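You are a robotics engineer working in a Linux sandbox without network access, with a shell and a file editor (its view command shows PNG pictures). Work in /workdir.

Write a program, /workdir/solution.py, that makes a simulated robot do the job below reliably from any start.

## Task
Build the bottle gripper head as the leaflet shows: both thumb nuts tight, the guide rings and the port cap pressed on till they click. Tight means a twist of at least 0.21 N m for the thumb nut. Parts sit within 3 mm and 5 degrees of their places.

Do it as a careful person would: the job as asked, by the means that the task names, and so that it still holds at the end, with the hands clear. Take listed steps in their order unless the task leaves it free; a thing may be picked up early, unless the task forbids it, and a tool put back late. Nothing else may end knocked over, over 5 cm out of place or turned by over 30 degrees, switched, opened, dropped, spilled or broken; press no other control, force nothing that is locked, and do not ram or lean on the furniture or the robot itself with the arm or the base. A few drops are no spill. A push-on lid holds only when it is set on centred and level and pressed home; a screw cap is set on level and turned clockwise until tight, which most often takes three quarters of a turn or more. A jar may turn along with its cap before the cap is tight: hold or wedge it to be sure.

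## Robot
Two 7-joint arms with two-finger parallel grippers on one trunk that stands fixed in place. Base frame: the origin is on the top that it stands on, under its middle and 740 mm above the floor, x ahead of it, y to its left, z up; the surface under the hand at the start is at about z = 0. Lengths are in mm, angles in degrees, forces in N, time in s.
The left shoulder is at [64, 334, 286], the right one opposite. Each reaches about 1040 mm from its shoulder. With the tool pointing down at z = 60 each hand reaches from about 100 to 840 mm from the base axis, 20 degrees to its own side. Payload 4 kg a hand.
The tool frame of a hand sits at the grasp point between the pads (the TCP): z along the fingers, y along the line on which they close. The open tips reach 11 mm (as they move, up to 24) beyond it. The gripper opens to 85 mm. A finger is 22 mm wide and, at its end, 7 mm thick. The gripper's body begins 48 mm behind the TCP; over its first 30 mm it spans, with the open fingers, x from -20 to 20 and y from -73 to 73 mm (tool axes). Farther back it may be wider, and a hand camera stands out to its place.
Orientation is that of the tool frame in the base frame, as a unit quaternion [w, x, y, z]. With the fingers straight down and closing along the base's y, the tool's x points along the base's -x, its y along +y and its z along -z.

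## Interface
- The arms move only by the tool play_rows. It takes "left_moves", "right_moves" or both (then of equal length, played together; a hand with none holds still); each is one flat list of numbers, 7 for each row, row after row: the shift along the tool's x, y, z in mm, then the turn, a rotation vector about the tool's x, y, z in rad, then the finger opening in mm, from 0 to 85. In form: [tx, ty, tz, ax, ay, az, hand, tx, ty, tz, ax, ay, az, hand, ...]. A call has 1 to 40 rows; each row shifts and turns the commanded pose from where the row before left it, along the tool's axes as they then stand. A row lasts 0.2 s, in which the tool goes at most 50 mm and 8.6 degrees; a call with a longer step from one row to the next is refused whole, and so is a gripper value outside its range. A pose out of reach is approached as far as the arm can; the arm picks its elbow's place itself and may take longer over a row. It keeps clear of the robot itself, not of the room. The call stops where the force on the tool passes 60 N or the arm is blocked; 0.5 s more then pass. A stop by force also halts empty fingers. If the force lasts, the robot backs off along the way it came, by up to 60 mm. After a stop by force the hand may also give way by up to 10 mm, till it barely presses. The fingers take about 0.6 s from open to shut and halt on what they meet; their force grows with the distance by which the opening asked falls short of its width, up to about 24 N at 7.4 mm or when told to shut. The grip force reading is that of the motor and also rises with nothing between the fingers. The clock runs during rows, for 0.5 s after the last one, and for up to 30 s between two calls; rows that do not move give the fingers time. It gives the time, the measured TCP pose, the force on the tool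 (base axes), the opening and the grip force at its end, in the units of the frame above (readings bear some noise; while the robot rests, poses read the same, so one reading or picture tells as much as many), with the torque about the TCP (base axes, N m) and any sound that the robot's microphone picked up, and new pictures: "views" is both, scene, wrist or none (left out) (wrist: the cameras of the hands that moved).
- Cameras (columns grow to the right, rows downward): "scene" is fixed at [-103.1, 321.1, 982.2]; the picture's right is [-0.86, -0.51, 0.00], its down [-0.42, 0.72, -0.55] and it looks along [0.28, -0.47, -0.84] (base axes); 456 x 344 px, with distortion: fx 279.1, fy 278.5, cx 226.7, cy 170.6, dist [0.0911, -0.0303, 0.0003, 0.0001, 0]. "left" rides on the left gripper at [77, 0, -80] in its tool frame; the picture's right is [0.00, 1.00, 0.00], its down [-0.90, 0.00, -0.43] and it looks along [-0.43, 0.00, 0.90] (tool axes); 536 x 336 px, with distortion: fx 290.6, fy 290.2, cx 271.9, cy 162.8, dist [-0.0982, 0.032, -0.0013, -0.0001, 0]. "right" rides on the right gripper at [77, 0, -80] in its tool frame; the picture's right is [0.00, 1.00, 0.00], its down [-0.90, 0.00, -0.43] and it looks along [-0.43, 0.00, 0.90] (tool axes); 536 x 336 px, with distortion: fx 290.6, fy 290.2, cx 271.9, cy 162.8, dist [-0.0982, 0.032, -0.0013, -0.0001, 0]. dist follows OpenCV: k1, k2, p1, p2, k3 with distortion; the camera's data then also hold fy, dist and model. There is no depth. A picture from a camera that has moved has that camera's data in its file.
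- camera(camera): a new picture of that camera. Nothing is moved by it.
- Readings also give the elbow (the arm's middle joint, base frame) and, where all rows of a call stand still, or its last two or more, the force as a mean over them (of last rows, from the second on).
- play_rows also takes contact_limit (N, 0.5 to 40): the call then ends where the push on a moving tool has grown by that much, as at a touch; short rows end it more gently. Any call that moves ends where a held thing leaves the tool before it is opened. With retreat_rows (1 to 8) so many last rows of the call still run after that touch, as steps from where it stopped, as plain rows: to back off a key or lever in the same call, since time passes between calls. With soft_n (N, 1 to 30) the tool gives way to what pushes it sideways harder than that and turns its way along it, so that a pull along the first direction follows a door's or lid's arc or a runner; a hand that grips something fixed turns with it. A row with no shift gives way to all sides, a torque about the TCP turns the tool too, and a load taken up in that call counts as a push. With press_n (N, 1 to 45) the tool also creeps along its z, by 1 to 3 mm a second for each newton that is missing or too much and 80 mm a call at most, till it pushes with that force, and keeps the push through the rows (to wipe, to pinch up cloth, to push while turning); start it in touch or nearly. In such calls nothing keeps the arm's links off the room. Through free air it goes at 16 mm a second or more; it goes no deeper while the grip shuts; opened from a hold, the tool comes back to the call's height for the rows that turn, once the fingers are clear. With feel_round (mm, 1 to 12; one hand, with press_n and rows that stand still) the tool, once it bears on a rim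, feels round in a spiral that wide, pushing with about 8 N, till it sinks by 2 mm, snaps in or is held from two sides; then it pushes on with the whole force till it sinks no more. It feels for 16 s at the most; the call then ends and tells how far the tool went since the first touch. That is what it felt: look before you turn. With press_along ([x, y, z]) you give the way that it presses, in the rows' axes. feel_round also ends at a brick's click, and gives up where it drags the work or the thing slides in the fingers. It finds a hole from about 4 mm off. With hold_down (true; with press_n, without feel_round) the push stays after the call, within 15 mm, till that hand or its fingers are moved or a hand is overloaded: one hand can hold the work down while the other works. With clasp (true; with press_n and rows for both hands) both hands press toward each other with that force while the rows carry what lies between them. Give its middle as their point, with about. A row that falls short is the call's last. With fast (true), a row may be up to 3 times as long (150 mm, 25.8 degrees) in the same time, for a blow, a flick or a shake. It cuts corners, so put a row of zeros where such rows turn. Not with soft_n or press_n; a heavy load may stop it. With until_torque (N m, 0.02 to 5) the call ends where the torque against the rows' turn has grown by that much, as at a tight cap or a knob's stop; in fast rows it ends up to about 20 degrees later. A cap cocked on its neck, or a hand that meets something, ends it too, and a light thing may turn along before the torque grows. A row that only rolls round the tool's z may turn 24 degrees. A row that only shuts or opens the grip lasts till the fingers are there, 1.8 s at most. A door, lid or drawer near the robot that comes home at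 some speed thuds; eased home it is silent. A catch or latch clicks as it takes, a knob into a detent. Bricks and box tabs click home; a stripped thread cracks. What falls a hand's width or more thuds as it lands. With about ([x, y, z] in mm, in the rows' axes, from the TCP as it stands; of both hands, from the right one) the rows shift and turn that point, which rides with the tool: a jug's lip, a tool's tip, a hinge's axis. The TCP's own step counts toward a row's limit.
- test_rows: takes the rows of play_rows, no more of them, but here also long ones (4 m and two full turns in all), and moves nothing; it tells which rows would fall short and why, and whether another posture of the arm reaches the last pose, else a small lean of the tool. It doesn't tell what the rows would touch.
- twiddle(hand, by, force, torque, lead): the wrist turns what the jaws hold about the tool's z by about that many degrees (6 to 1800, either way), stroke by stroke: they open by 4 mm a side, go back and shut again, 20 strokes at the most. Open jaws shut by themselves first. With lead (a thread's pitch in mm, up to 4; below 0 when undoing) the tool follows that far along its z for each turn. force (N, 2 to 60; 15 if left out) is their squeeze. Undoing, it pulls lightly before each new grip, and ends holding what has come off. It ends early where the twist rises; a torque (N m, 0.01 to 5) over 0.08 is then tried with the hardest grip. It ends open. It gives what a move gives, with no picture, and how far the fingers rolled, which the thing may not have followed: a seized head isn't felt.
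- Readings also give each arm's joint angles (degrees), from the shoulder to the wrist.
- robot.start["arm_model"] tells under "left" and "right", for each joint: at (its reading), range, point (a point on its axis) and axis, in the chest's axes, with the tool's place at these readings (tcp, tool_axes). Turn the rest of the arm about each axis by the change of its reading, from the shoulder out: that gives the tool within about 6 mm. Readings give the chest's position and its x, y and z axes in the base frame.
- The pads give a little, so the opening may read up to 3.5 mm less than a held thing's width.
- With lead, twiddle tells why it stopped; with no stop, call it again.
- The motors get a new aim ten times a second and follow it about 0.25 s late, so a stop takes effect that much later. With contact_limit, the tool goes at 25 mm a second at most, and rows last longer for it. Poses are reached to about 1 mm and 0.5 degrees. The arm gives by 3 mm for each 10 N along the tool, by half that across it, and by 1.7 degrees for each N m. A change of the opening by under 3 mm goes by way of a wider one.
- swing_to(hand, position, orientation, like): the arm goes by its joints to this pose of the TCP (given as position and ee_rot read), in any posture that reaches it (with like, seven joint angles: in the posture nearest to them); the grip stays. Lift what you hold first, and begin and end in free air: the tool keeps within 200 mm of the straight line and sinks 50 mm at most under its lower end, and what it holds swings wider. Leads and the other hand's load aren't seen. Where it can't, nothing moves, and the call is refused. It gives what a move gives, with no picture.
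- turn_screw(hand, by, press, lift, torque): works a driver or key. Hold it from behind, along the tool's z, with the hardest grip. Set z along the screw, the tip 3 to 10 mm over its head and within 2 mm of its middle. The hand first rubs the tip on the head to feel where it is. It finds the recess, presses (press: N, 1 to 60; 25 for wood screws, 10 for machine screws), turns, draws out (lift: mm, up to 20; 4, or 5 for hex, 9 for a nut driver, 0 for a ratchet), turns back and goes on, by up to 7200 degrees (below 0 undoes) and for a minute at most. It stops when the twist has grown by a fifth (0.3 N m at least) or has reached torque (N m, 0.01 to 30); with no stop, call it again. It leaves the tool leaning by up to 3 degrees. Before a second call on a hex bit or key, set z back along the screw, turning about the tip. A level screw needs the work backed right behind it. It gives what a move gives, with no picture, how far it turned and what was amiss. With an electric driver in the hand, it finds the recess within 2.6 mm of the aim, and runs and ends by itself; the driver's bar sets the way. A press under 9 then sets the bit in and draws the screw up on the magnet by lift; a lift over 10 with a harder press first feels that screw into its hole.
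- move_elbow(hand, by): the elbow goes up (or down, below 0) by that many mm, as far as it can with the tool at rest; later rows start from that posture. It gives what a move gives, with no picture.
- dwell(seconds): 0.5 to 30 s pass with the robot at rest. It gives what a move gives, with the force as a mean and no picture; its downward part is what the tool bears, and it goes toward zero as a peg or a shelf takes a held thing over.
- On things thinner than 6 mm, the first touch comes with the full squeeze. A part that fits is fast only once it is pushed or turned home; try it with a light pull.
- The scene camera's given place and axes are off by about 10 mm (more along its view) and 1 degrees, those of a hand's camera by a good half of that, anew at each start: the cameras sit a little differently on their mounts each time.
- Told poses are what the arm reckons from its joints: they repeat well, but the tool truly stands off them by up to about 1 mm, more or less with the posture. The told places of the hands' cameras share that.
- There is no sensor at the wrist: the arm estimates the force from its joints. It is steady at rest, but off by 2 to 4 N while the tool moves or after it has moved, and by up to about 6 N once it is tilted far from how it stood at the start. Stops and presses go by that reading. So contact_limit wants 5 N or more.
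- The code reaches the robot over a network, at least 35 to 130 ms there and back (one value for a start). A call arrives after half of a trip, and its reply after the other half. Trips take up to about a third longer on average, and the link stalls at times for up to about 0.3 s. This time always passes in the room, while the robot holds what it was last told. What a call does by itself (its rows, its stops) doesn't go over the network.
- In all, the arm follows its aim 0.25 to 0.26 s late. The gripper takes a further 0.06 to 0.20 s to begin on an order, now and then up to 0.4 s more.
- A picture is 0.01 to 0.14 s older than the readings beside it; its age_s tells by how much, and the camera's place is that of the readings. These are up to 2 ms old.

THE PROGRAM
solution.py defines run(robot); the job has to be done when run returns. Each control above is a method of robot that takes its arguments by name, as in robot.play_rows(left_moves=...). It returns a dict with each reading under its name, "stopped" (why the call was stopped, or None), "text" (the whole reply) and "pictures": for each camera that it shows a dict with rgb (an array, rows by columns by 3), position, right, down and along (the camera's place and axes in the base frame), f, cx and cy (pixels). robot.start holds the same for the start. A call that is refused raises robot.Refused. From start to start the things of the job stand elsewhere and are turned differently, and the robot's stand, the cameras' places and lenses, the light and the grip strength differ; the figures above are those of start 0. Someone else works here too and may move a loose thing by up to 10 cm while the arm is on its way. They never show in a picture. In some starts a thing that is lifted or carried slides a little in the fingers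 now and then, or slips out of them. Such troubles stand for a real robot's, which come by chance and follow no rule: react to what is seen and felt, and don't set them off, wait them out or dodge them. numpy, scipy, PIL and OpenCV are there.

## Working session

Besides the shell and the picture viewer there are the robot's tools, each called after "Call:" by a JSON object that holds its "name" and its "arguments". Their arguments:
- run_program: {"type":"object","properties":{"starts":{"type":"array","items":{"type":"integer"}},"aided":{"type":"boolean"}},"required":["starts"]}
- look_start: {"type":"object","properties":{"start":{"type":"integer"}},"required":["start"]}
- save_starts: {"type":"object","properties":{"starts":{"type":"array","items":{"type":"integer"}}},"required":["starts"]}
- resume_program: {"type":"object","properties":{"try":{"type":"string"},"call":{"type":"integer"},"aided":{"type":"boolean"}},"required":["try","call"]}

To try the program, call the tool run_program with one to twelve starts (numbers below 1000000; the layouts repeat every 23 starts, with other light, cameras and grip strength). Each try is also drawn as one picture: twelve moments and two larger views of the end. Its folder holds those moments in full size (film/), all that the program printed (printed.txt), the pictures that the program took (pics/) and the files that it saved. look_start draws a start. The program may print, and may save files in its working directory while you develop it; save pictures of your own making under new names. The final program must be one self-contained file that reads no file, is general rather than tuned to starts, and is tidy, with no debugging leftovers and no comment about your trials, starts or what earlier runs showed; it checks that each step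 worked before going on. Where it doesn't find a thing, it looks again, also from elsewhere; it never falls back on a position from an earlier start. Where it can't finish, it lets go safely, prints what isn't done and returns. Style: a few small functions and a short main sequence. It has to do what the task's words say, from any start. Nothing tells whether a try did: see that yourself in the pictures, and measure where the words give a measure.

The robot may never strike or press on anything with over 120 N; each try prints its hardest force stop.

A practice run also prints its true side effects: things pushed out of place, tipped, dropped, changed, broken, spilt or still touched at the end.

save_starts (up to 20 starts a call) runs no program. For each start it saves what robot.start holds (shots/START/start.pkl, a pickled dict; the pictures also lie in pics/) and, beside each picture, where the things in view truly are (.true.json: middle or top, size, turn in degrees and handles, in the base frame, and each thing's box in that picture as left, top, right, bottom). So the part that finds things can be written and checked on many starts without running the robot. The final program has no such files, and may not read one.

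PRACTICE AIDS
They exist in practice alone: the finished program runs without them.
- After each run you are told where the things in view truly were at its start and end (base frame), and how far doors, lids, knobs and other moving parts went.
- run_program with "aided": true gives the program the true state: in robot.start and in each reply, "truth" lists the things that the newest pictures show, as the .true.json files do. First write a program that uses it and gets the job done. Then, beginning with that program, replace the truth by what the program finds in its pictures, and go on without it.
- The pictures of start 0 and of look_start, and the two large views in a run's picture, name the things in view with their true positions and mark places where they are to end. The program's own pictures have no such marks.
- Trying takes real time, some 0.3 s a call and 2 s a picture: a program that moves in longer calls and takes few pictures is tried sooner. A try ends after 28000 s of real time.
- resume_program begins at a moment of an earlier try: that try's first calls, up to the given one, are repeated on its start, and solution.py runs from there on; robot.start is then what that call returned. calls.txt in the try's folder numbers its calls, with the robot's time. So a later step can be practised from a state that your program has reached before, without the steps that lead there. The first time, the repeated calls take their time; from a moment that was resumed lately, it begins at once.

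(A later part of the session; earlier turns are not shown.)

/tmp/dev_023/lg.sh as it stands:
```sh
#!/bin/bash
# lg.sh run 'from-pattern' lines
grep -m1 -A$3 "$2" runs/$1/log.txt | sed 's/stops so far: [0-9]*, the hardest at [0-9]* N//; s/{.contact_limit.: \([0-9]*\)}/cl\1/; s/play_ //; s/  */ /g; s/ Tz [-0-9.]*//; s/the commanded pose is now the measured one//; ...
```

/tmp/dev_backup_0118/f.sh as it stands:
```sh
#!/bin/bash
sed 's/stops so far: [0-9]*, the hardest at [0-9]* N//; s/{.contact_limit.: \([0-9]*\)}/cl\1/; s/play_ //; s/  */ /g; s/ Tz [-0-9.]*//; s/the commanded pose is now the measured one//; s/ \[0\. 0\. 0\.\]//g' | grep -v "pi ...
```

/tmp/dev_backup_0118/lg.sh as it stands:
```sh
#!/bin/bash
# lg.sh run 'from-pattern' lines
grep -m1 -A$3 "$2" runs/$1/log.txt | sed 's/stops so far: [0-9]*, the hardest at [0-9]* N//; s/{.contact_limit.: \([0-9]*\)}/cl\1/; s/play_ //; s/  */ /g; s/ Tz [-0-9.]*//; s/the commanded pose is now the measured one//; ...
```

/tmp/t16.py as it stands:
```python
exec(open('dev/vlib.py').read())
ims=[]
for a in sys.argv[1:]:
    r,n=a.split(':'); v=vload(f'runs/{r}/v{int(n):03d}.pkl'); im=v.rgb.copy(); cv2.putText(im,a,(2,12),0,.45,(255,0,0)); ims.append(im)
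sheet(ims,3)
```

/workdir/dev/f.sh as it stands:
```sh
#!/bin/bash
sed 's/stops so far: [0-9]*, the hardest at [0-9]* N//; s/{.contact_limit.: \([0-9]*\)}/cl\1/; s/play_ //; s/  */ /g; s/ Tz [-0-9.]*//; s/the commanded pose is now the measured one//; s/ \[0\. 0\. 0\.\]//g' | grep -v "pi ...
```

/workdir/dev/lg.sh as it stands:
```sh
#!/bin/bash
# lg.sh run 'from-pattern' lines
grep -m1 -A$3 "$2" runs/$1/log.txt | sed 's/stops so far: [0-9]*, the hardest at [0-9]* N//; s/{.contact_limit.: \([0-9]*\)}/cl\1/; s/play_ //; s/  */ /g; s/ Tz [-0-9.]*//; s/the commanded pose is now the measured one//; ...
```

Call:
{"name": "run_program", "arguments": {"starts": [81,83,84,85,86,87,89,91,92,94,98,103], "aided": true}}

```text
start 81: the program ran to its end; ended at 1037 s after 475 calls; force stops 0; side effects: none; picture: runs/038_start81/film.png
truly, at the start (base frame, mm): buffer ring middle [296.0, 214.0, 4.0], turned 27.0 degrees; gripper bell middle [98.0, -142.0, 35.0], turned -31.0 degrees; rubber liner middle [9.0, -450.0, 26.0], turned -84.0 degrees; buffer ring middle [146.0, 35.0, 4.0], turned -13.0 degrees; gripper bell middle [184.0, 301.0, 35.0], turned 88.0 degrees; rubber liner middle [52.0, -234.0, 26.0], turned 156.0 degrees; buffer ring middle [432.0, 271.0, 4.0], turned -123.0 degrees; gripper bell middle [167.0, 410.0, 35.0], turned 65.0 degrees; rubber liner middle [450.0, -431.0, 26.0], turned -8.0 degrees; clamp plate middle [429.0, 1.0, 12.0], turned -94.0 degrees; guide ring middle [177.0, -431.0, 10.0], turned 124.0 degrees; guide ring middle [377.0, -351.0, 10.0], turned 21.0 degrees; guide ring middle [309.0, -469.0, 10.0], turned -9.0 degrees; thumb nut middle [435.0, -261.0, 14.0], turned -81.0 degrees; thumb nut middle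 [511.0, -432.0, 14.0], turned -150.0 degrees; port cap middle [172.0, -291.0, 12.0], turned -159.0 degrees
truly, at the end (base frame, mm): gripper bell middle [265.0, -18.0, 88.0], turned -31.0 degrees; buffer ring middle [266.0, -18.0, 49.0], turned -12.0 degrees; gripper bell middle [265.0, -100.0, 88.0], turned 88.0 degrees; rubber liner middle [265.0, -182.0, 97.0], turned 156.0 degrees; gripper bell middle [265.0, -183.0, 88.0], turned 5.0 degrees; rubber liner middle [264.0, -101.0, 97.0], turned 49.0 degrees; clamp plate middle [265.0, -101.0, 62.0], turned -90.0 degrees; guide ring middle [265.0, -183.0, 125.0], turned -156.0 degrees; guide ring middle [265.0, -100.0, 125.0], turned 21.0 degrees; guide ring middle [265.0, -18.0, 125.0], turned 52.0 degrees; thumb nut middle [265.0, 47.0, 79.0], turned -102.0 degrees; thumb nut middle [265.0, -247.0, 79.0], turned -101.0 degrees; port cap middle [203.0, -100.0, 47.0], turned 71.0 degrees
sim 1037 s, real 1523 s, cpu 108 s, calls 475

start 83: the program ran to its end; ended at 1388 s after 657 calls; force stops 0; side effects: none; picture: runs/038_start83/film.png
truly, at the start (base frame, mm): buffer ring middle [95.0, 57.0, 4.0], turned -152.0 degrees; gripper bell middle [259.0, 81.0, 35.0], turned -92.0 degrees; buffer ring middle [320.0, -5.0, 4.0], turned -84.0 degrees; gripper bell middle [139.0, -20.0, 35.0], turned 21.0 degrees; rubber liner middle [216.0, -359.0, 26.0], turned 1.0 degrees; buffer ring middle [180.0, 135.0, 4.0], turned -148.0 degrees; gripper bell middle [59.0, 190.0, 35.0], turned 118.0 degrees; rubber liner middle [233.0, -643.0, 26.0], turned 102.0 degrees; clamp plate middle [426.0, -47.0, 15.0], turned -98.0 degrees; guide ring middle [135.0, -456.0, 10.0], turned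 -66.0 degrees; guide ring middle [262.0, -455.0, 10.0], turned -49.0 degrees; guide ring middle [151.0, -578.0, 10.0], turned 72.0 degrees; thumb nut middle [451.0, -438.0, 14.0], turned 98.0 degrees; thumb nut middle [435.0, -495.0, 14.0], turned -19.0 degrees; port cap middle [259.0, -525.0, 12.0], turned -172.0 degrees; leaflet middle [600.0, -248.0, 133.0], turned -92.0 degrees
truly, at the end (base frame, mm): gripper bell middle [265.0, -117.0, 88.0], turned -102.0 degrees; rubber liner middle [266.0, -117.0, 97.0], turned -159.0 degrees; gripper bell middle [265.0, -200.0, 88.0], turned 21.0 degrees; rubber liner middle [266.0, -282.0, 97.0], turned -19.0 degrees; gripper bell middle [265.0, -283.0, 88.0], turned 139.0 degrees; rubber liner middle [265.0, -199.0, 97.0], turned 176.0 degrees; clamp plate middle [265.0, -200.0, 62.0], turned -90.0 degrees; guide ring middle [265.0, -283.0, 125.0], turned -26.0 degrees; guide ring middle [265.0, -117.0, 125.0], turned 22.0 degrees; guide ring middle [265.0, -200.0, 125.0], turned 153.0 degrees; thumb nut middle [265.0, -347.0, 79.0], turned 74.0 degrees; thumb nut middle [265.0, -53.0, 79.0], turned 90.0 degrees; port cap middle [203.0, -200.0, 47.0], turned -12.0 degrees
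Trouble: the fingers did not get a buffer ring.
Trouble: the fingers did not get a buffer ring.
Trouble: the fingers did not get a buffer ring.
Trouble: the fingers did not get a buffer ring.
Trouble: the fingers did not get a buffer ring.
Trouble: the fingers did not get a buffer ring.
Trouble: the fingers did not get a buffer ring.
Trouble: the fingers did not get a buffer ring.
Trouble: the fingers did not get a buffer ring.
sim 1388 s, real 1852 s, cpu 183 s, calls 657

start 84: the program ran to its end; ended at 1086 s after 511 calls; force stops 0; side effects: none; picture: runs/038_start84/film.png
truly, at the start (base frame, mm): buffer ring middle [413.0, 226.0, 4.0], turned 171.0 degrees; gripper bell middle [109.0, -91.0, 35.0], turned -55.0 degrees; rubber liner middle [452.0, -589.0, 26.0], turned 19.0 degrees; buffer ring middle [309.0, 36.0, 4.0], turned 12.0 degrees; gripper bell middle [262.0, 116.0, 35.0], turned -165.0 degrees; rubber liner middle [213.0, -455.0, 26.0], turned 37.0 degrees; buffer ring middle [56.0, 229.0, 4.0], turned -135.0 degrees; gripper bell middle [113.0, 91.0, 35.0], turned -2.0 degrees; rubber liner middle [420.0, -414.0, 26.0], turned -97.0 degrees; clamp plate middle [371.0, -117.0, 16.0], turned -97.0 degrees; guide ring middle [226.0, -534.0, 10.0], turned -174.0 degrees; guide ring middle [292.0, -445.0, 10.0], turned 167.0 degrees; thumb nut middle [399.0, -355.0, 14.0], turned -31.0 degrees; thumb nut middle [171.0, -280.0, 14.0], turned 168.0 degrees; port cap middle [189.0, -386.0, 12.0], turned 41.0 degrees; leaflet middle [579.0, -200.0, 133.0], turned -90.0 degrees
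truly, at the end (base frame, mm): gripper bell middle [265.0, -283.0, 88.0], turned -119.0 degrees; rubber liner middle [265.0, -200.0, 97.0], turned 92.0 degrees; gripper bell middle [265.0, -200.0, 88.0], turned -165.0 degrees; rubber liner middle [266.0, -283.0, 97.0], turned 79.0 degrees; gripper bell middle [265.0, -117.0, 88.0], turned -2.0 degrees; rubber liner middle [265.0, -118.0, 97.0], turned -95.0 degrees; clamp plate middle [265.0, -200.0, 62.0], turned -90.0 degrees; guide ring middle [265.0, -200.0, 125.0], turned -135.0 degrees; guide ring middle [265.0, -283.0, 125.0], turned -28.0 degrees; guide ring middle [265.0, -117.0, 125.0], turned -133.0 degrees; thumb nut middle [265.0, -53.0, 79.0], turned -52.0 degrees; thumb nut middle [265.0, -347.0, 79.0], turned -144.0 degrees; port cap middle [203.0, -200.0, 47.0], turned -170.0 degrees
Trouble: a gripper bell is no longer where it was seen.
sim 1086 s, real 1609 s, cpu 137 s, calls 511

start 85: the program ran to its end; ended at 1154 s after 508 calls; force stops 0; side effects: none; picture: runs/038_start85/film.png
truly, at the start (base frame, mm): buffer ring middle [505.0, -29.0, 4.0], turned -125.0 degrees; gripper bell middle [411.0, 85.0, 35.0], turned -178.0 degrees; rubber liner middle [333.0, -646.0, 26.0], turned 127.0 degrees; gripper bell middle [277.0, 34.0, 35.0], turned -94.0 degrees; rubber liner middle [217.0, -759.0, 26.0], turned -24.0 degrees; gripper bell middle [188.0, 210.0, 35.0], turned -130.0 degrees; rubber liner middle [490.0, -668.0, 26.0], turned -172.0 degrees; clamp plate middle [385.0, -166.0, 17.0], turned -88.0 degrees; guide ring middle [64.0, -434.0, 10.0], turned 83.0 degrees; guide ring middle [321.0, -514.0, 10.0], turned -150.0 degrees; guide ring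 middle [100.0, -701.0, 10.0], turned 79.0 degrees; thumb nut middle [167.0, -687.0, 14.0], turned -75.0 degrees; port cap middle [405.0, -597.0, 12.0], turned 108.0 degrees; leaflet middle [560.0, -321.0, 133.0], turned -97.0 degrees
truly, at the end (base frame, mm): gripper bell middle [265.0, -299.0, 88.0], turned -178.0 degrees; rubber liner middle [264.0, -382.0, 97.0], turned 125.0 degrees; gripper bell middle [265.0, -217.0, 88.0], turned -82.0 degrees; rubber liner middle [265.0, -299.0, 97.0], turned 75.0 degrees; gripper bell middle [265.0, -382.0, 88.0], turned 161.0 degrees; rubber liner middle [265.0, -217.0, 97.0], turned -164.0 degrees; clamp plate middle [265.0, -300.0, 62.0], turned -90.0 degrees; guide ring middle [265.0, -382.0, 125.0], turned 132.0 degrees; guide ring middle [265.0, -299.0, 125.0], turned -140.0 degrees; guide ring middle [265.0, -217.0, 125.0], turned 160.0 degrees; thumb nut middle [265.0, -153.0, 79.0], turned 179.0 degrees; thumb nut middle [265.0, -447.0, 79.0], turned -123.0 degrees; port cap middle [203.0, -300.0, 47.0], turned 145.0 degrees
Trouble: the fingers did not get a gripper bell.
sim 1154 s, real 1627 s, cpu 148 s, calls 508

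start 86: the program ran to its end; ended at 989 s after 466 calls; force stops 0; side effects: none; picture: runs/038_start86/film.png
truly, at the start (base frame, mm): gripper bell middle [252.0, 319.0, 35.0], turned 60.0 degrees; rubber liner middle [424.0, -224.0, 26.0], turned -39.0 degrees; buffer ring middle [458.0, 489.0, 4.0], turned -106.0 degrees; rubber liner middle [381.0, -158.0, 26.0], turned 84.0 degrees; buffer ring middle [186.0, 245.0, 4.0], turned 7.0 degrees; gripper bell middle [163.0, 154.0, 35.0], turned -53.0 degrees; rubber liner middle [216.0, -66.0, 26.0], turned -45.0 degrees; clamp plate middle [386.0, 120.0, 17.0], turned -93.0 degrees; guide ring middle [235.0, -355.0, 10.0], turned -91.0 degrees; guide ring middle [106.0, -205.0, 10.0], turned -104.0 degrees; guide ring middle [264.0, -478.0, 10.0], turned -16.0 degrees; thumb nut middle [332.0, -250.0, 14.0], turned -132.0 degrees; thumb nut middle [109.0, -72.0, 14.0], turned -153.0 degrees; port cap middle [354.0, -331.0, 12.0], turned 123.0 degrees; dust mask middle [580.0, 520.0, 32.0], turned -96.0 degrees; leaflet middle [573.0, 67.0, 133.0], turned -96.0 degrees
truly, at the end (base frame, mm): gripper bell middle [265.0, -1.0, 88.0], turned 60.0 degrees; rubber liner middle [265.0, 82.0, 97.0], turned -37.0 degrees; gripper bell middle [265.0, -83.0, 88.0], turned 129.0 degrees; rubber liner middle [265.0, 0.0, 97.0], turned 82.0 degrees; gripper bell middle [265.0, 82.0, 88.0], turned -44.0 degrees; rubber liner middle [264.0, -83.0, 97.0], turned -64.0 degrees; clamp plate middle [265.0, -1.0, 62.0], turned -90.0 degrees; guide ring middle [265.0, -1.0, 125.0], turned -91.0 degrees; guide ring middle [265.0, 82.0, 125.0], turned -144.0 degrees; guide ring middle [265.0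, -83.0, 125.0], turned 54.0 degrees; thumb nut middle [265.0, 147.0, 79.0], turned -153.0 degrees; thumb nut middle [265.0, -147.0, 79.0], turned -172.0 degrees; port cap middle [203.0, 0.0, 47.0], turned 93.0 degrees
sim 989 s, real 1491 s, cpu 102 s, calls 466

start 87: the program ran to its end; ended at 1003 s after 493 calls; force stops 0; side effects: none; picture: runs/038_start87/film.png
truly, at the start (base frame, mm): buffer ring middle [154.0, 276.0, 4.0], turned -5.0 degrees; gripper bell middle [260.0, 610.0, 35.0], turned 22.0 degrees; rubber liner middle [359.0, 107.0, 26.0], turned -54.0 degrees; buffer ring middle [331.0, 263.0, 4.0], turned 2.0 degrees; gripper bell middle [406.0, 593.0, 35.0], turned 167.0 degrees; rubber liner middle [401.0, -289.0, 26.0], turned -14.0 degrees; buffer ring middle [327.0, 428.0, 4.0], turned 62.0 degrees; gripper bell middle [113.0, 654.0, 35.0], turned 178.0 degrees; rubber liner middle [235.0, -164.0, 26.0], turned -35.0 degrees; clamp plate middle [390.0, 330.0, 17.0], turned -90.0 degrees; guide ring middle [152.0, 147.0, 10.0], turned 86.0 degrees; guide ring middle [378.0, -53.0, 10.0], turned 133.0 degrees; guide ring middle [115.0, -218.0, 10.0], turned -120.0 degrees; thumb nut middle [402.0, 31.0, 14.0], turned 174.0 degrees; thumb nut middle [142.0, 55.0, 14.0], turned 13.0 degrees; port cap middle [381.0, -210.0, 12.0], turned 68.0 degrees
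truly, at the end (base frame, mm): gripper bell middle [265.0, 118.0, 88.0], turned 22.0 degrees; rubber liner middle [266.0, 283.0, 97.0], turned -52.0 degrees; gripper bell middle [266.0, 283.0, 88.0], turned 167.0 degrees; rubber liner middle [264.0, 201.0, 97.0], turned 35.0 degrees; gripper bell middle [265.0, 200.0, 88.0], turned 79.0 degrees; rubber liner middle [266.0, 118.0, 97.0], turned -38.0 degrees; clamp plate middle [265.0, 200.0, 62.0], turned 90.0 degrees; guide ring middle [266.0, 283.0, 125.0], turned 86.0 degrees; guide ring middle [265.0, 200.0, 125.0], turned 132.0 degrees; guide ring middle [265.0, 118.0, 125.0], turned -170.0 degrees; thumb nut middle [265.0, 347.0, 79.0], turned -172.0 degrees; thumb nut middle [265.0, 53.0, 79.0], turned 52.0 degrees; port cap middle [203.0, 200.0, 47.0], turned 108.0 degrees
sim 1003 s, real 1482 s, cpu 91 s, calls 493

start 89: the program ran to its end; ended at 1312 s after 598 calls; force stops 0; side effects: none; picture: runs/038_start89/film.png
truly, at the start (base frame, mm): buffer ring middle [175.0, 596.0, 4.0], turned 43.0 degrees; gripper bell middle [68.0, 466.0, 35.0], turned -126.0 degrees; rubber liner middle [167.0, -328.0, 26.0], turned -45.0 degrees; buffer ring middle [279.0, 264.0, 4.0], turned 63.0 degrees; gripper bell middle [170.0, 315.0, 35.0], turned -102.0 degrees; rubber liner middle [347.0, -77.0, 26.0], turned 111.0 degrees; buffer ring middle [414.0, 381.0, 4.0], turned -7.0 degrees; gripper bell middle [306.0, 448.0, 35.0], turned 105.0 degrees; rubber liner middle [250.0, -234.0, 26.0], turned 70.0 degrees; clamp plate middle [359.0, 135.0, 14.0], turned -89.0 degrees; guide ring middle [380.0, -206.0, 10.0], turned -116.0 degrees; guide ring middle [374.0, -462.0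, 10.0], turned -127.0 degrees; thumb nut middle [47.0, -185.0, 14.0], turned 65.0 degrees; thumb nut middle [87.0, 41.0, 14.0], turned 148.0 degrees; port cap middle [315.0, -147.0, 12.0], turned -101.0 degrees; leaflet middle [548.0, 129.0, 133.0], turned -88.0 degrees
truly, at the end (base frame, mm): gripper bell middle [214.0, -32.0, 88.0], turned 95.0 degrees; rubber liner middle [214.0, -33.0, 97.0], turned -56.0 degrees; gripper bell middle [215.0, 133.0, 88.0], turned -73.0 degrees; rubber liner middle [215.0, 50.0, 97.0], turned 134.0 degrees; gripper bell middle [215.0, 50.0, 88.0], turned 88.0 degrees; rubber liner middle [215.0, 132.0, 97.0], turned 23.0 degrees; clamp plate middle [215.0, 51.0, 62.0], turned -90.0 degrees; guide ring middle [215.0, 50.0, 125.0], turned -115.0 degrees; guide ring middle [215.0, 133.0, 125.0], turned 46.0 degrees; guide ring middle [214.0, -32.0, 125.0], turned -16.0 degrees; thumb nut middle [215.0, -97.0, 79.0], turned -47.0 degrees; thumb nut middle [215.0, 197.0, 79.0], turned 159.0 degrees; port cap middle [153.0, 50.0, 47.0], turned -124.0 degrees
Trouble: a thumb nut slipped out of the fingers.
Trouble: the fingers did not get a rubber liner.
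sim 1312 s, real 1792 s, cpu 157 s, calls 598

start 91: the program ran to its end; ended at 1185 s after 594 calls; force stops 0; side effects: none; picture: runs/038_start91/film.png
truly, at the start (base frame, mm): buffer ring middle [314.0, 387.0, 4.0], turned -7.0 degrees; gripper bell middle [58.0, -110.0, 35.0], turned 6.0 degrees; rubber liner middle [120.0, -527.0, 26.0], turned 151.0 degrees; buffer ring middle [284.0, 75.0, 4.0], turned -103.0 degrees; gripper bell middle [107.0, 221.0, 35.0], turned -80.0 degrees; buffer ring middle [182.0, 352.0, 4.0], turned -156.0 degrees; gripper bell middle [64.0, 96.0, 35.0], turned -75.0 degrees; rubber liner middle [-13.0, -169.0, 26.0], turned -115.0 degrees; clamp plate middle [292.0, 53.0, 17.0], turned -92.0 degrees; guide ring middle [-65.0, -356.0, 10.0], turned -114.0 degrees; guide ring middle [342.0, -412.0, 10.0], turned -164.0 degrees; guide ring middle [266.0, -519.0, 10.0], turned 81.0 degrees; thumb nut middle [303.0, -306.0, 14.0], turned -87.0 degrees; thumb nut middle [224.0, -306.0, 14.0], turned -133.0 degrees; port cap middle [252.0, -153.0, 12.0], turned -3.0 degrees; leaflet middle [485.0, -48.0, 133.0], turned -84.0 degrees
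truly, at the end (base frame, mm): gripper bell middle [165.0, -100.0, 88.0], turned 6.0 degrees; rubber liner middle [164.0, -18.0, 97.0], turned -87.0 degrees; gripper bell middle [164.0, -183.0, 88.0], turned -10.0 degrees; rubber liner middle [164.0, -182.0, 97.0], turned -106.0 degrees; gripper bell middle [165.0, -18.0, 88.0], turned -108.0 degrees; rubber liner middle [166.0, -101.0, 97.0], turned -125.0 degrees; clamp plate middle [165.0, -100.0, 62.0], turned -90.0 degrees; guide ring middle [164.0, -183.0, 125.0], turned 96.0 degrees; guide ring middle [165.0, -100.0, 125.0], turned -134.0 degrees; guide ring middle [165.0, -18.0, 125.0], turned 151.0 degrees; thumb nut middle [165.0, 47.0, 79.0], turned -159.0 degrees; thumb nut middle [165.0, -247.0, 79.0], turned -79.0 degrees; port cap middle [103.0, -100.0, 48.0], turned 6.0 degrees
Trouble: a gripper bell slipped out of the fingers.
sim 1185 s, real 1657 s, cpu 113 s, calls 594

start 92: the program ran to its end; ended at 1047 s after 500 calls; force stops 0; side effects: none; picture: runs/038_start92/film.png
truly, at the start (base frame, mm): buffer ring middle [173.0, -122.0, 4.0], turned -61.0 degrees; gripper bell middle [343.0, 217.0, 35.0], turned 120.0 degrees; rubber liner middle [321.0, -248.0, 26.0], turned -112.0 degrees; buffer ring middle [313.0, 92.0, 4.0], turned 6.0 degrees; gripper bell middle [65.0, 225.0, 35.0], turned 95.0 degrees; rubber liner middle [291.0, -495.0, 26.0], turned -10.0 degrees; buffer ring middle [231.0, 23.0, 4.0], turned -177.0 degrees; gripper bell middle [138.0, -18.0, 35.0], turned 40.0 degrees; rubber liner middle [219.0, -454.0, 26.0], turned 164.0 degrees; clamp plate middle [396.0, -27.0, 15.0], turned -90.0 degrees; guide ring middle [267.0, -574.0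, 10.0], turned 57.0 degrees; guide ring middle [334.0, -398.0, 10.0], turned 3.0 degrees; guide ring middle [28.0, -511.0, 10.0], turned 109.0 degrees; thumb nut middle [104.0, -238.0, 14.0], turned 46.0 degrees; thumb nut middle [298.0, -648.0, 14.0], turned 166.0 degrees; leaflet middle [594.0, -215.0, 133.0], turned -92.0 degrees
truly, at the end (base frame, mm): buffer ring middle [265.0, -283.0, 49.0], turned -88.0 degrees; gripper bell middle [264.0, -117.0, 88.0], turned 120.0 degrees; rubber liner middle [264.0, -200.0, 97.0], turned -113.0 degrees; gripper bell middle [265.0, -283.0, 88.0], turned 135.0 degrees; rubber liner middle [264.0, -118.0, 97.0], turned 29.0 degrees; gripper bell middle [265.0, -200.0, 88.0], turned 40.0 degrees; rubber liner middle [265.0, -283.0, 97.0], turned -179.0 degrees; clamp plate middle [265.0, -199.0, 62.0], turned -90.0 degrees; guide ring middle [265.0, -200.0, 125.0], turned 87.0 degrees; guide ring middle [264.0, -117.0, 125.0], turned 53.0 degrees; guide ring middle [265.0, -283.0, 125.0], turned -171.0 degrees; thumb nut middle [265.0, -347.0, 79.0], turned -65.0 degrees; thumb nut middle [265.0, -53.0, 79.0], turned -115.0 degrees; port cap middle [203.0, -200.0, 47.0], turned -144.0 degrees
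sim 1047 s, real 1538 s, cpu 122 s, calls 500

start 94: the program ran to its end; ended at 1259 s after 533 calls; force stops 0; side effects: none; picture: runs/038_start94/film.png
truly, at the start (base frame, mm): buffer ring middle [216.0, 30.0, 4.0], turned 50.0 degrees; gripper bell middle [42.0, -97.0, 35.0], turned -102.0 degrees; buffer ring middle [122.0, 144.0, 4.0], turned -20.0 degrees; gripper bell middle [130.0, 53.0, 35.0], turned -70.0 degrees; rubber liner middle [197.0, -382.0, 26.0], turned -91.0 degrees; buffer ring middle [150.0, -104.0, 4.0], turned -27.0 degrees; gripper bell middle [389.0, 44.0, 35.0], turned 84.0 degrees; rubber liner middle [351.0, -672.0, 26.0], turned -35.0 degrees; clamp plate middle [350.0, -179.0, 11.0], turned -100.0 degrees; guide ring middle [136.0, -224.0, 10.0], turned 142.0 degrees; guide ring middle [15.0, -659.0, 10.0], turned -3.0 degrees; guide ring middle [119.0, -692.0, 10.0], turned 170.0 degrees; thumb nut middle [381.0, -381.0, 14.0], turned -10.0 degrees; port cap middle [428.0, -512.0, 12.0], turned -141.0 degrees; leaflet middle [538.0, -212.0, 133.0], turned -88.0 degrees
truly, at the end (base frame, mm): gripper bell middle [265.0, -300.0, 88.0], turned 178.0 degrees; rubber liner middle [265.0, -300.0, 97.0], turned 64.0 degrees; gripper bell middle [265.0, -383.0, 88.0], turned -130.0 degrees; rubber liner middle [265.0, -382.0, 97.0], turned -151.0 degrees; gripper bell middle [265.0, -218.0, 88.0], turned 84.0 degrees; rubber liner middle [264.0, -218.0, 97.0], turned -28.0 degrees; clamp plate middle [266.0, -301.0, 62.0], turned -90.0 degrees; guide ring middle [265.0, -383.0, 125.0], turned 142.0 degrees; guide ring middle [265.0, -218.0, 125.0], turned 106.0 degrees; guide ring middle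 [265.0, -300.0, 125.0], turned -101.0 degrees; thumb nut middle [265.0, -153.0, 79.0], turned 64.0 degrees; thumb nut middle [265.0, -447.0, 79.0], turned -138.0 degrees; port cap middle [203.0, -300.0, 47.0], turned -61.0 degrees
Trouble: a gripper bell is no longer where it was seen.
Trouble: a gripper bell is no longer where it was seen.
sim 1259 s, real 1793 s, cpu 255 s, calls 533

start 98: the program ran to its end; ended at 630 s after 259 calls; force stops 0; side effects: none; picture: runs/038_start98/film.png
truly, at the start (base frame, mm): gripper bell middle [270.0, -9.0, 35.0], turned 73.0 degrees; rubber liner middle [160.0, -427.0, 26.0], turned 118.0 degrees; buffer ring middle [374.0, 185.0, 4.0], turned 0.0 degrees; rubber liner middle [274.0, -798.0, 26.0], turned 80.0 degrees; buffer ring middle [178.0, 21.0, 4.0], turned -85.0 degrees; gripper bell middle [221.0, 93.0, 35.0], turned -88.0 degrees; rubber liner middle [430.0, -623.0, 26.0], turned 41.0 degrees; clamp plate middle [418.0, -160.0, 16.0], turned -94.0 degrees; guide ring middle [193.0, -535.0, 10.0], turned -174.0 degrees; guide ring middle [40.0, -652.0, 10.0], turned 57.0 degrees; guide ring middle [234.0, -682.0, 10.0], turned 177.0 degrees; thumb nut middle [230.0, -600.0, 14.0], turned 133.0 degrees; thumb nut middle [400.0, -493.0, 14.0], turned -19.0 degrees; port cap middle [320.0, -335.0, 12.0], turned 124.0 degrees; dust mask middle [580.0, 220.0, 32.0], turned -96.0 degrees; leaflet middle [591.0, -376.0, 133.0], turned -88.0 degrees
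truly, at the end (base frame, mm): buffer ring middle [264.0, -383.0, 49.0], turned -61.0 degrees; gripper bell middle [265.0, -217.0, 88.0], turned 50.0 degrees; rubber liner middle [160.0, -427.0, 26.0], turned 118.0 degrees; gripper bell middle [265.0, -300.0, 88.0], turned 81.0 degrees; rubber liner middle [274.0, -798.0, 26.0], turned 80.0 degrees; gripper bell middle [264.0, -383.0, 88.0], turned -118.0 degrees; rubber liner middle [430.0, -623.0, 26.0], turned 41.0 degrees; clamp plate middle [457.0, -223.0, 3.0], turned -90.0 degrees; guide ring middle [193.0, -535.0, 10.0], turned -174.0 degrees; guide ring middle [40.0, -652.0, 10.0], turned 57.0 degrees; guide ring middle [234.0, -682.0, 10.0], turned 177.0 degrees; thumb nut middle [230.0, -600.0, 14.0], turned 133.0 degrees; thumb nut middle [400.0, -493.0, 14.0], turned -19.0 degrees; port cap middle [320.0, -335.0, 12.0], turned 124.0 degrees
Trouble: a clamp plate is no longer where it was seen.
Trouble: a clamp plate cannot be gripped where it is.
Trouble: a clamp plate cannot be gripped where it is.
Trouble: a clamp plate cannot be gripped where it is.
Trouble: a clamp plate cannot be gripped where it is.
Trouble: a clamp plate cannot be gripped where it is.
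Trouble: a clamp plate cannot be gripped where it is.
Trouble: a clamp plate cannot be gripped where it is.
Trouble: a clamp plate cannot be gripped where it is.
Trouble: a clamp plate cannot be gripped where it is.
Stopped: the step was tried in vain. Not done: clamp plate, thumb nut, thumb nut, rubber liner, rubber liner, rubber liner, guide ring, guide ring, guide ring, port cap
sim 630 s, real 1076 s, cpu 196 s, calls 259

start 103: the program ran to its end; ended at 1049 s after 488 calls; force stops 0; side effects: none; picture: runs/038_start103/film.png
truly, at the start (base frame, mm): buffer ring middle [121.0, 186.0, 4.0], turned -5.0 degrees; rubber liner middle [132.0, 14.0, 26.0], turned -140.0 degrees; gripper bell middle [298.0, 414.0, 35.0], turned 19.0 degrees; rubber liner middle [322.0, -524.0, 26.0], turned 75.0 degrees; buffer ring middle [287.0, 327.0, 4.0], turned 148.0 degrees; gripper bell middle [156.0, 293.0, 35.0], turned -151.0 degrees; rubber liner middle [389.0, -421.0, 26.0], turned -34.0 degrees; clamp plate middle [308.0, 20.0, 12.0], turned -97.0 degrees; guide ring middle [320.0, -236.0, 10.0], turned -155.0 degrees; guide ring middle [67.0, -125.0, 10.0], turned 83.0 degrees; guide ring middle [145.0, -528.0, 10.0], turned 91.0 degrees; thumb nut middle [225.0, -336.0, 14.0], turned 141.0 degrees; thumb nut middle [404.0, -282.0, 14.0], turned 89.0 degrees; port cap middle [173.0, -302.0, 12.0], turned 149.0 degrees; leaflet middle [524.0, -15.0, 133.0], turned -88.0 degrees
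truly, at the end (base frame, mm): gripper bell middle [215.0, 33.0, 88.0], turned 50.0 degrees; rubber liner middle [214.0, -49.0, 97.0], turned -130.0 degrees; gripper bell middle [214.0, -50.0, 88.0], turned -21.0 degrees; rubber liner middle [214.0, 33.0, 97.0], turned 177.0 degrees; gripper bell middle [214.0, -133.0, 88.0], turned -101.0 degrees; rubber liner middle [215.0, -132.0, 97.0], turned -24.0 degrees; clamp plate middle [214.0, -50.0, 62.0], turned -90.0 degrees; guide ring middle [214.0, -50.0, 125.0], turned -155.0 degrees; guide ring middle [215.0, 33.0, 125.0], turned 83.0 degrees; guide ring middle [214.0, -133.0, 125.0], turned -158.0 degrees; thumb nut middle [215.0, 97.0, 79.0], turned 125.0 degrees; thumb nut middle [215.0, -197.0, 79.0], turned 65.0 degrees; port cap middle [153.0, -50.0, 47.0], turned 19.0 degrees
Trouble: a clamp plate slipped out of the fingers.
sim 1049 s, real 1504 s, cpu 108 s, calls 488
```

```bash
cd /workdir; grep -E "MOUNT|TROUBLE in pick|plan ->|fit in confirm|#[0-9]+ [lr] play_ [13] " runs/038_start83/log.txt | dev/f.sh 200 | head -70
```

```text
 0.8 #1 l 1 [438.7 -37.5 378.6] [0. 0.2 0. ] w 85.2 F [1.1 0.3 0.2] j 45 31 2 f0 
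 1.5 #2 r 1 [ 365.7 -507.7 370.8] [ 0. 0.2 -0.1] w 85.2 F [ 0.1 1.6 -1.2] j -1 5 33 f0 
 20.4 #5 l 1 [621.2 68.6 469.8] [155. -45.3 0.1] w 85.2 F [-0.3 0.1 -2.1] j 25 12 0 f0 
 47.2 #21 r 1 [ 19.9 -675.5 450.2] [129.9 -5. -0.1] w 85.2 F [-0.2 0.8 -1.1] j -86 2 16 f0 
 67.0 MOUNT (buffer ring, [ 0 0 45])
 67.0 plan -> (<buffer ring [320.5 -4.8 0. ]>, right, <buffer ring [ 3.8 0. 25.6] [180. -7. 180.]>, None) cpu 2.4
 98.6 #37 r 3 [621.6 -69.8 470.4] [-154.7 -44.9 0.3] w 49.2 F [-1.2 -1.5 1.4] j -1 15 -34 f0 
 102.0 fit in confirm <buffer ring [320.5 -4.8 0. ]> moved [-0.8 -0.7 0. ] share 0.96
 104.2 #40 r 1 {'contact_limit': 10.0} [319.1 -6.1 61.3] [-139.9 6.8 -0.2] w 49.2 F [ 0.6 -0.3 1.1] j 30 43 -32 f0 
 106.2 #41 r 1 {'contact_limit': 8.0} [319.5 -6.2 26. ] [-139.9 7.4 -0. ] w 49.2 F [-0.1 0. 1.8] j 31 47 -29 f0 
 107.8 #42 r 3 [319.5 -6.2 25.9] [-139.9 7.3 0. ] w 27.2 F [0.2 0.2 1.3] j 31 47 -29 f0 
 109.2 #43 r 3 [319.5 -6.2 25.9] [-139.9 7.3 0. ] w 49.2 F [0. 0.5 1.3] j 31 47 -29 f0 
 110.4 #44 r 3 [319.7 -5.9 95.8] [-140.4 6.8 -0. ] w 49.2 F [-1.4 0.9 -0.9] j 28 40 -34 f0 
 110.4 TROUBLE in pick the fingers did not get a buffer ring
 114.5 #47 r 3 [ 272.8 -157.9 283.6] [-100. 5.1 -0.1] w 85.2 F [-0.6 2.2 -0.9] j -12 3 -55 f0 
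 125.2 plan -> (<buffer ring [181.4 135.1 0. ]>, right, <buffer ring [ 3.8 0. 25.6] [180. -7. 180.]>, None) cpu 2.2
 134.7 #55 r 3 [277.6 -5.2 231.3] [-0.1 5. 0.2] w 49.2 F [ 0.2 -0.5 -1.4] j 10 53 -99 f0 
 138.2 fit in confirm <buffer ring [181.4 135.1 0. ]> moved [-1.1 -0.7 0. ] share 0.91
 140.5 #58 r 1 {'contact_limit': 12.0} [180.3 133.6 60.7] [-79.9 7.4 -0.1] w 49.2 F [-0.3 1.1 -0.6] j 46 61 -60 f0 
 142.4 #59 r 1 {'contact_limit': 10.0} [180.8 133.8 25.7] [-80. 6.7 -0.1] w 49.2 F [-0.4 1.5 -0.7] j 46 64 -58 f0 
 144.0 #60 r 3 [180.8 133.8 25.7] [-80. 6.7 -0.1] w 38.8 F [-0.7 1.6 -0.2] j 46 64 -58 f32 
 145.1 #61 r 3 [180.4 133.7 96.2] [-80. 6.7 -0.1] w 38.8 F [ 0.7 0.2 -3.1] j 45 58 -63 f32 
 150.3 #63 r 1 [ 264.8 -199.8 147.1] [169.8 6.4 -0.2] w 38.8 F [-1.2 1.6 0.1] j -22 20 -60 f32 
 151.2 #65 r 1 [ 263.6 -199.5 122.4] [169.9 6.8 -0.4] w 38.8 F [-2.6 1.1 -1.7] j -17 23 -55 f32 
 152.0 #66 r 1 [ 265.2 -199.9 95.5] [170.1 6.8 0.1] w 38.8 F [-0.7 -0.6 0.3] j -11 27 -49 f32 
 152.9 #67 r 1 [ 263.9 -200.6 97.1] [170.1 6.7 0.1] w 38.8 F [-0.4 -0.2 -0.8] j -11 26 -49 f32 
 156.6 #69 r 3 [ 264.3 -200.1 70.6] [170.1 6.7 -0.3] w 48.4 F [0. 1.7 0.7] j -7 31 -44 f0 
 157.7 #70 r 3 [ 264.5 -200.3 140.8] [170.1 6.5 -0.2] w 48.4 F [-0.4 -0.1 -1.6] j -21 21 -59 f0 
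 157.7 MOUNT (buffer ring, [-82.5 0. 45. ])
 157.7 plan -> (<buffer ring [371.7 15.2 0. ]>, right, <buffer ring [ 3.8 0. 25.6] [180. -7. 180.]>, None) cpu 1.6
 164.9 #73 r 3 [371.2 15.5 95.1] [169.9 6.9 0.3] w 48.4 F [-0.1 -1.1 -2. ] j 17 47 -46 f0 
 164.9 fit in confirm <buffer ring [371.7 15.2 0. ]> moved [-0.5 0.3 0. ] share 1.00
 167.1 #75 r 1 {'contact_limit': 10.0} [371.1 15.7 61. ] [169.9 7.4 0.1] w 48.4 F [-1.5 1. 0.9] j 18 50 -44 f0 
 169.0 #76 r 1 {'contact_limit': 8.0} [370.7 16.3 29.5] [170. 6.7 -0.7] w 48.4 F [-2.2 -2.7 6.7] j 20 52 -41 f1 
 170.2 #77 r 3 [370.7 16.1 29.5] [170. 6.7 -0.8] w 48.4 F [-1.8 -2.2 6.5] j 19 52 -41 f0 
 171.5 #78 r 3 [370.9 15.7 92.6] [170. 7.1 0.4] w 48.4 F [-2.2 -0.6 -2.9] j 17 48 -46 f0 
 171.5 TROUBLE in pick the fingers did not get a buffer ring
 176.6 #81 r 3 [ 255.1 -133.7 286.5] [-120. -10.3 0.1] w 85.2 F [-0.7 0.2 0.7] j -51 26 -119 f0 
 196.2 plan -> (<buffer ring [95. 56.5 0. ]>, right, <buffer ring [ 3.8 0. 25.6] [180. -7. 180.]>, None) cpu 1.6
 203.8 #92 r 3 [294.4 79.5 212.3] [-39.8 19.9 -0.3] w 49.2 F [-0.2 -2. 0.2] j 36 54 -75 f0 
 208.4 fit in confirm <buffer ring [95. 56.5 0. ]> moved [-0.6 0.4 0. ] share 0.93
 210.7 #95 r 1 {'contact_limit': 12.0} [93.6 56.8 61. ] [-170.1 6.8 -0. ] w 49.2 F [-1.1 0.8 0.1] j 51 42 -42 f0 
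 212.6 #96 r 1 {'contact_limit': 10.0} [93.6 56.3 25.7] [-170. 7.4 -0.2] w 49.2 F [-0.4 0.9 1.8] j 53 46 -39 f0 
 214.0 #97 r 3 [94. 57. 25.7] [-170. 7.4 -0.2] w 40.0 F [-0.4 0.8 1.4] j 53 46 -39 f32 
 215.2 #98 r 3 [93.3 56.5 96.4] [-170.1 7.1 0.3] w 40.0 F [-2. 2.5 -2.1] j 48 39 -46 f32 
 219.2 #101 r 1 [ 264.8 -118.2 122.8] [-120.1 7.4 0.1] w 40.0 F [-1.7 1. -1.6] j 3 36 -64 f32 
 219.9 #102 r 1 [ 264.4 -118.7 96.2] [-119.6 7.2 -0.5] w 40.0 F [-0.7 1.8 -0.6] j 5 39 -60 f31 
 220.7 #103 r 1 [ 265.1 -118. 96.3] [-120.1 7.8 -0.4] w 40.0 F [-2.3 0.6 -1.2] j 6 39 -60 f32 
 224.4 #105 r 3 [ 265.3 -118.1 70.6] [-120.1 7.2 0.1] w 49.6 F [-2.4 0.7 0.8] j 8 42 -57 f0 
 225.5 #106 r 3 [ 264.6 -118.1 141.2] [-120.2 7. 0.2] w 49.6 F [-1.4 0.1 -2.7] j 0 34 -67 f0 
 225.5 MOUNT (buffer ring, [82.5 0. 45. ])
 225.5 plan -> (<buffer ring [371.4 15.1 0. ]>, left, <buffer ring [ 3.8 0. 25.6] [180. -7. 180.]>, None) cpu 0.8
 232.8 #109 r 1 [ 60.4 -690.4 400. ] [90.3 0. 0.2] w 49.6 F [-0.9 0.8 -0.9] j -133 11 -53 f0 
 234.9 #110 l 3 [ 20.2 676.6 451.1] [-130. -5.1 -0.1] w 49.2 F [-0.3 0.9 1. ] j -56 2 47 f0 
 241.7 fit in confirm <buffer ring [371.4 15.1 0. ]> moved [0.2 0.1 0. ] share 0.70
 244.0 #113 l 1 {'contact_limit': 10.0} [371.5 15. 60.6] [170.2 7. 0.3] w 49.2 F [-0.4 -0.3 -1. ] j 39 40 -5 f0 
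 246.2 #114 l 1 {'contact_limit': 8.0} [370.5 15. 30.1] [170.2 6.9 0.1] w 49.2 F [-2.1 1.2 1.7] j 39 44 -5 f0 STOP 
 247.4 #115 l 3 [370.7 15. 30.2] [170.2 6.9 0.1] w 49.2 F [-2. 0.8 1.8] j 39 44 -5 f0 
 248.6 #116 l 3 [370.8 15.8 96.1] [169.8 6.8 -0.3] w 49.2 F [-1.6 -0.8 -1.1] j 40 37 -5 f0 
 248.6 TROUBLE in pick the fingers did not get a buffer ring
 254.4 #119 l 3 [ 305.2 -214.2 274. ] [ 60.1 -25.2 0. ] w 85.2 F [ 0. 1. -1.3] j 32 39 -42 f0 
 265.4 plan -> (<buffer ring [372.7 16. 0. ]>, left, <buffer ring [ 3.8 0. 25.6] [180. -7. 180.]>, None) cpu 0.7
 270.4 #127 l 3 [354.3 9.4 233.4] [-159.9 -9.9 0.2] w 49.2 F [0.1 2.5 0.4] j 56 19 2 f0 
 272.2 fit in confirm <buffer ring [372.7 16. 0. ]> moved [-0.6 -0.5 0. ] share 0.69
 274.4 #130 l 1 {'contact_limit': 12.0} [371.2 15.5 61. ] [-170.1 6.8 -0. ] w 49.2 F [-1.5 -0.1 -1.9] j 39 39 -4 f0 
 276.3 #131 l 1 {'contact_limit': 10.0} [371.4 15.2 29.8] [-170. 7.2 -0.4] w 50.0 F [-3.3 -0.3 7.9] j 39 43 -4 f2 
 277.6 #132 l 3 [371.4 15.2 29.8] [-170. 7.2 -0.5] w 50.0 F [-3.1 -0.3 8.6] j 39 43 -4 f2 
 278.8 #133 l 3 [371. 16.2 92.7] [-170.1 6.9 0.4] w 49.2 F [ 0.4 1.3 -2.4] j 39 36 -4 f0 
 278.8 TROUBLE in pick the fingers did not get a buffer ring
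 284.0 #136 l 3 [ 251. -270.8 286.5] [140.1 -9.9 -0. ] w 85.2 F [ 0.4 0. -0.8] j 70 41 -12 f0 
```

```bash
cd /workdir; dev/lg.sh 038_start98 "MOUNT (clamp" 44 200; grep -c UNWIND runs/038_*/log.txt
```

```text
 305.5 MOUNT (clamp plate, [ 0. 0. 59.5])
 305.5 plan -> (<clamp plate [ 417. -159.2 13. ] [86.3 1.1 19.8]>, right, <clamp plate [ 0. 0. 17.8] [180. 0. 180.]>, <clamp plate [240. 0. 0.] [45. 0. 0.]>) cpu 13.3
 305.5 PICK (<clamp plate [ 417. -159.2 13. ] [86.3 1.1 19.8]>, right, <clamp plate [ 0. 0. 17.8] [180. 0. 180.]>)
 323.2 #142 r 17 [ 420.3 -159.1 96.3] [-93.7 1.3 -12.1] w 54.8 F [-0.6 -0.7 0.9] j -4 43 -42 f0 
 324.6 #143 r 3 [ 421.2 -159.3 96.6] [-93.8 1.2 -12. ] w 68.1 F [-0.3 -1.5 0.7] j -4 43 -42 f0 
 324.6 picture v035 #144 pick
 324.6 fit in confirm <clamp plate [ 417. -159.2 13. ] [86.3 1.1 19.8]> moved [-0.2 -0.8 0.1] [-0.1 0. 0.1] share 0.07
 324.6 fit in confirm <clamp plate [ 417. -159.2 13. ] [86.3 1.1 19.8]> moved [-0.1 -0.6 0.2] [ 0.4 0. -0. ] share 0.08
 324.6 TROUBLE in confirm a clamp plate is no longer where it was seen
 324.6 TROUBLE in pick a clamp plate is no longer where it was seen
 324.6 SHOWS (clamp plate, [ 0. 0. 59.5])
 324.6 picture v036 #145 shows
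 324.6 presence 0.00
 329.6 #146 r 17 [ 304.4 -315. 295.3] [159.8 4.9 -0.3] w 68.1 F [ 0.6 -1.5 -1.3] j -28 -4 -26 f0 
 331.0 #147 r 3 [ 304.7 -315. 295.8] [159.8 4.9 -0.3] w 85.1 F [ 0.1 -0.8 -0.3] j -28 -4 -26 f0 
 331.0 picture v037 #148 shows
 331.0 presence 0.46
 333.5 #149 r 6 [ 360.3 -265.3 276.6] [-159.7 20.2 0.3] w 85.1 F [-1. -0.6 2.2] j -14 22 -39 f0 
 333.5 picture v038 #150 shows
 333.5 presence 0.41
 333.5 shows -> False cpu 1.5
 333.5 SEARCH (clamp plate, ([ 417. -159.2 13. ], [ 417. -159.2 13. ]))
 336.3 #151 r 6 [494.1 -95.5 212.6] [-140.5 19.9 -0.1] w 85.1 F [-1. -0.6 2.1] j 15 49 -36 f0 
 336.3 picture v039 #152 search
 339.4 #153 r 11 [366.7 -72.9 212.7] [-59.9 20.3 0. ] w 85.1 F [-0.7 -0.5 -0.5] j 18 35 -57 f0 
 339.4 picture v040 #154 search
 339.4 search -> True cpu 6.0
 339.4 TROUBLE in plan a clamp plate cannot be gripped where it is
 339.4 SHOWS (clamp plate, [ 0. 0. 59.5])
 339.4 picture v041 #155 shows
 339.4 presence 0.49
 356.1 #156 r 29 [ 249.2 -399.9 275.5] [79.9 20.4 0.3] w 85.1 F [-0.9 -0.8 0.3] j -54 -5 -7 f0 
 356.1 picture v042 #157 shows
 356.1 presence 0.45
 360.1 #158 r 14 [ 245.8 -300. 299. ] [-179.9 -10.2 0. ] w 85.1 F [-0.4 -1.1 0.2] j -25 -26 -19 f0 
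 360.1 picture v043 #159 shows
 360.1 presence 0.61
 360.1 shows -> False cpu 1.4
 360.1 SEARCH (clamp plate, ([ 457. -221.5 0.7], [ 457. -221.5 0.7]))
 364.7 #160 r 16 [ 407.6 -134.3 210.8] [-60. 20.4 -0.2] w 85.1 F [-0.1 -1.3 2.4] j 14 28 -43 f0 
 364.7 picture v044 #161 search
 368.1 #162 r 9 [ 447.1 -237.8 232.9] [-120. -10.1 -0.3] w 85.1 F [-0.7 -0.2 0.4] j -23 16 -38 f0 
 368.1 picture v045 #163 search
 376.1 #164 r 11 [ 497.7 -236.8 231.4] [160.1 4.9 0. ] w 85.1 F [-0.3 -0.9 0.5] j -0 27 -16 f0 
 376.1 picture v046 #165 search
runs/038_start103/log.txt:1
runs/038_start81/log.txt:0
runs/038_start83/log.txt:1
runs/038_start84/log.txt:0
runs/038_start85/log.txt:0
runs/038_start86/log.txt:0
runs/038_start87/log.txt:0
runs/038_start89/log.txt:1
runs/038_start91/log.txt:0
runs/038_start92/log.txt:0
runs/038_start94/log.txt:1
runs/038_start98/log.txt:0
```

```bash
cd /workdir; grep -E "MOUNT|TROUBLE in pick|plan ->|picture v.* pick" runs/038_start83/log.txt | sed 's/  */ /g' | cut -c1-200 | head -48; python3 /tmp/t16.py 038_start83:17 038_start83:19 038_start83:24 038_start98:35 038_start98:39 038_start98:45
```

```text
 67.0 MOUNT (buffer ring, [ 0 0 45])
 67.0 plan -> (<buffer ring [320.5 -4.8 0. ] [0. 0. 0.]>, right, <buffer ring [ 3.8 0. 25.6] [180. -7. 180.]>, None) cpu 2.4
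 102.0 picture v017 #39 pick
 110.4 TROUBLE in pick the fingers did not get a buffer ring
 125.2 plan -> (<buffer ring [181.4 135.1 0. ] [0. 0. 0.]>, right, <buffer ring [ 3.8 0. 25.6] [180. -7. 180.]>, None) cpu 2.2
 138.2 picture v023 #57 pick
 157.7 MOUNT (buffer ring, [-82.5 0. 45. ])
 157.7 plan -> (<buffer ring [371.7 15.2 0. ] [0. 0. 0.]>, right, <buffer ring [ 3.8 0. 25.6] [180. -7. 180.]>, None) cpu 1.6
 164.9 picture v026 #74 pick
 171.5 TROUBLE in pick the fingers did not get a buffer ring
 196.2 plan -> (<buffer ring [95. 56.5 0. ] [0. 0. 0.]>, right, <buffer ring [ 3.8 0. 25.6] [180. -7. 180.]>, None) cpu 1.6
 208.4 picture v032 #94 pick
 225.5 MOUNT (buffer ring, [82.5 0. 45. ])
 225.5 plan -> (<buffer ring [371.4 15.1 0. ] [0. 0. 0.]>, left, <buffer ring [ 3.8 0. 25.6] [180. -7. 180.]>, None) cpu 0.8
 241.7 picture v035 #112 pick
 248.6 TROUBLE in pick the fingers did not get a buffer ring
 265.4 plan -> (<buffer ring [372.7 16. 0. ] [0. 0. 0.]>, left, <buffer ring [ 3.8 0. 25.6] [180. -7. 180.]>, None) cpu 0.7
 272.2 picture v041 #129 pick
 278.8 TROUBLE in pick the fingers did not get a buffer ring
 300.3 plan -> (<buffer ring [372.2 15.2 0. ] [0. 0. 0.]>, left, <buffer ring [ 3.8 0. 25.6] [180. -7. 180.]>, None) cpu 7.5
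 314.3 picture v047 #146 pick
 321.0 TROUBLE in pick the fingers did not get a buffer ring
 339.6 plan -> (<buffer ring [372.6 15.7 0. ] [0. 0. 0.]>, left, <buffer ring [-3.8 0. 25.6] [180. 7. 180.]>, None) cpu 6.1
 352.7 picture v053 #163 pick
 359.3 TROUBLE in pick the fingers did not get a buffer ring
 374.3 plan -> (<buffer ring [372.7 15.3 0. ] [0. 0. 0.]>, left, <buffer ring [-3.8 0. 25.6] [180. 7. 180.]>, None) cpu 7.4
 391.4 picture v059 #180 pick
 398.8 TROUBLE in pick the fingers did not get a buffer ring
 415.6 plan -> (<buffer ring [372. 15.2 0. ] [0. 0. 0.]>, left, <buffer ring [-3.8 0. 25.6] [180. 7. 180.]>, None) cpu 8.0
 432.4 picture v065 #197 pick
 438.9 TROUBLE in pick the fingers did not get a buffer ring
 457.8 plan -> (<buffer ring [372.1 15.7 0. ] [0. 0. 0.]>, left, <buffer ring [ 3.8 0. 25.6] [180. -7. 180.]>, None) cpu 7.3
 474.4 picture v071 #214 pick
 481.1 TROUBLE in pick the fingers did not get a buffer ring
 497.4 plan -> (<buffer ring [372.7 15. 0. ] [0. 0. 0.]>, left, <buffer ring [-7.8 0. 25.1] [180. 7. 180.]>, None) cpu 8.1
 512.9 picture v077 #231 pick
 530.9 MOUNT (gripper bell, [ 0 0 53])
 530.9 plan -> (<gripper bell [140.6 -21.2 0. ] [0. 0. 0.]>, left, <gripper bell [ 0. 0. 64.5] [180. 0. 180.]>, None) cpu 1.4
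 536.5 picture v080 #247 pick
 552.8 MOUNT (gripper bell, [-82.5 0. 53. ])
 552.8 plan -> (<gripper bell [259.3 80.6 0. ] [0. 0. 0.]>, left, <gripper bell [ 0. 0. 64.5] [180. 0. 180.]>, None) cpu 0.7
 557.4 picture v083 #263 pick
 573.6 MOUNT (gripper bell, [82.5 0. 53. ])
 573.6 plan -> (<gripper bell [ 60.8 187.7 0. ] [0. 0. 0.]>, right, <gripper bell [15.7 0. 64.6] [180. -14. 180.]>, None) cpu 0.4
 592.6 picture v086 #281 pick
 611.0 MOUNT (clamp plate, [ 0. 0. 59.5])
 611.0 plan -> (<clamp plate [426.6 -46.5 11.9] [82. 2. 12.1]>, right, <clamp plate [ 0. 0. 15.1] [180. 0. 180.]>, <clamp plate [320. 200. 0.] [45. 0. 0.]>) cpu 7.2
 623.1 picture v089 #297 pick
```

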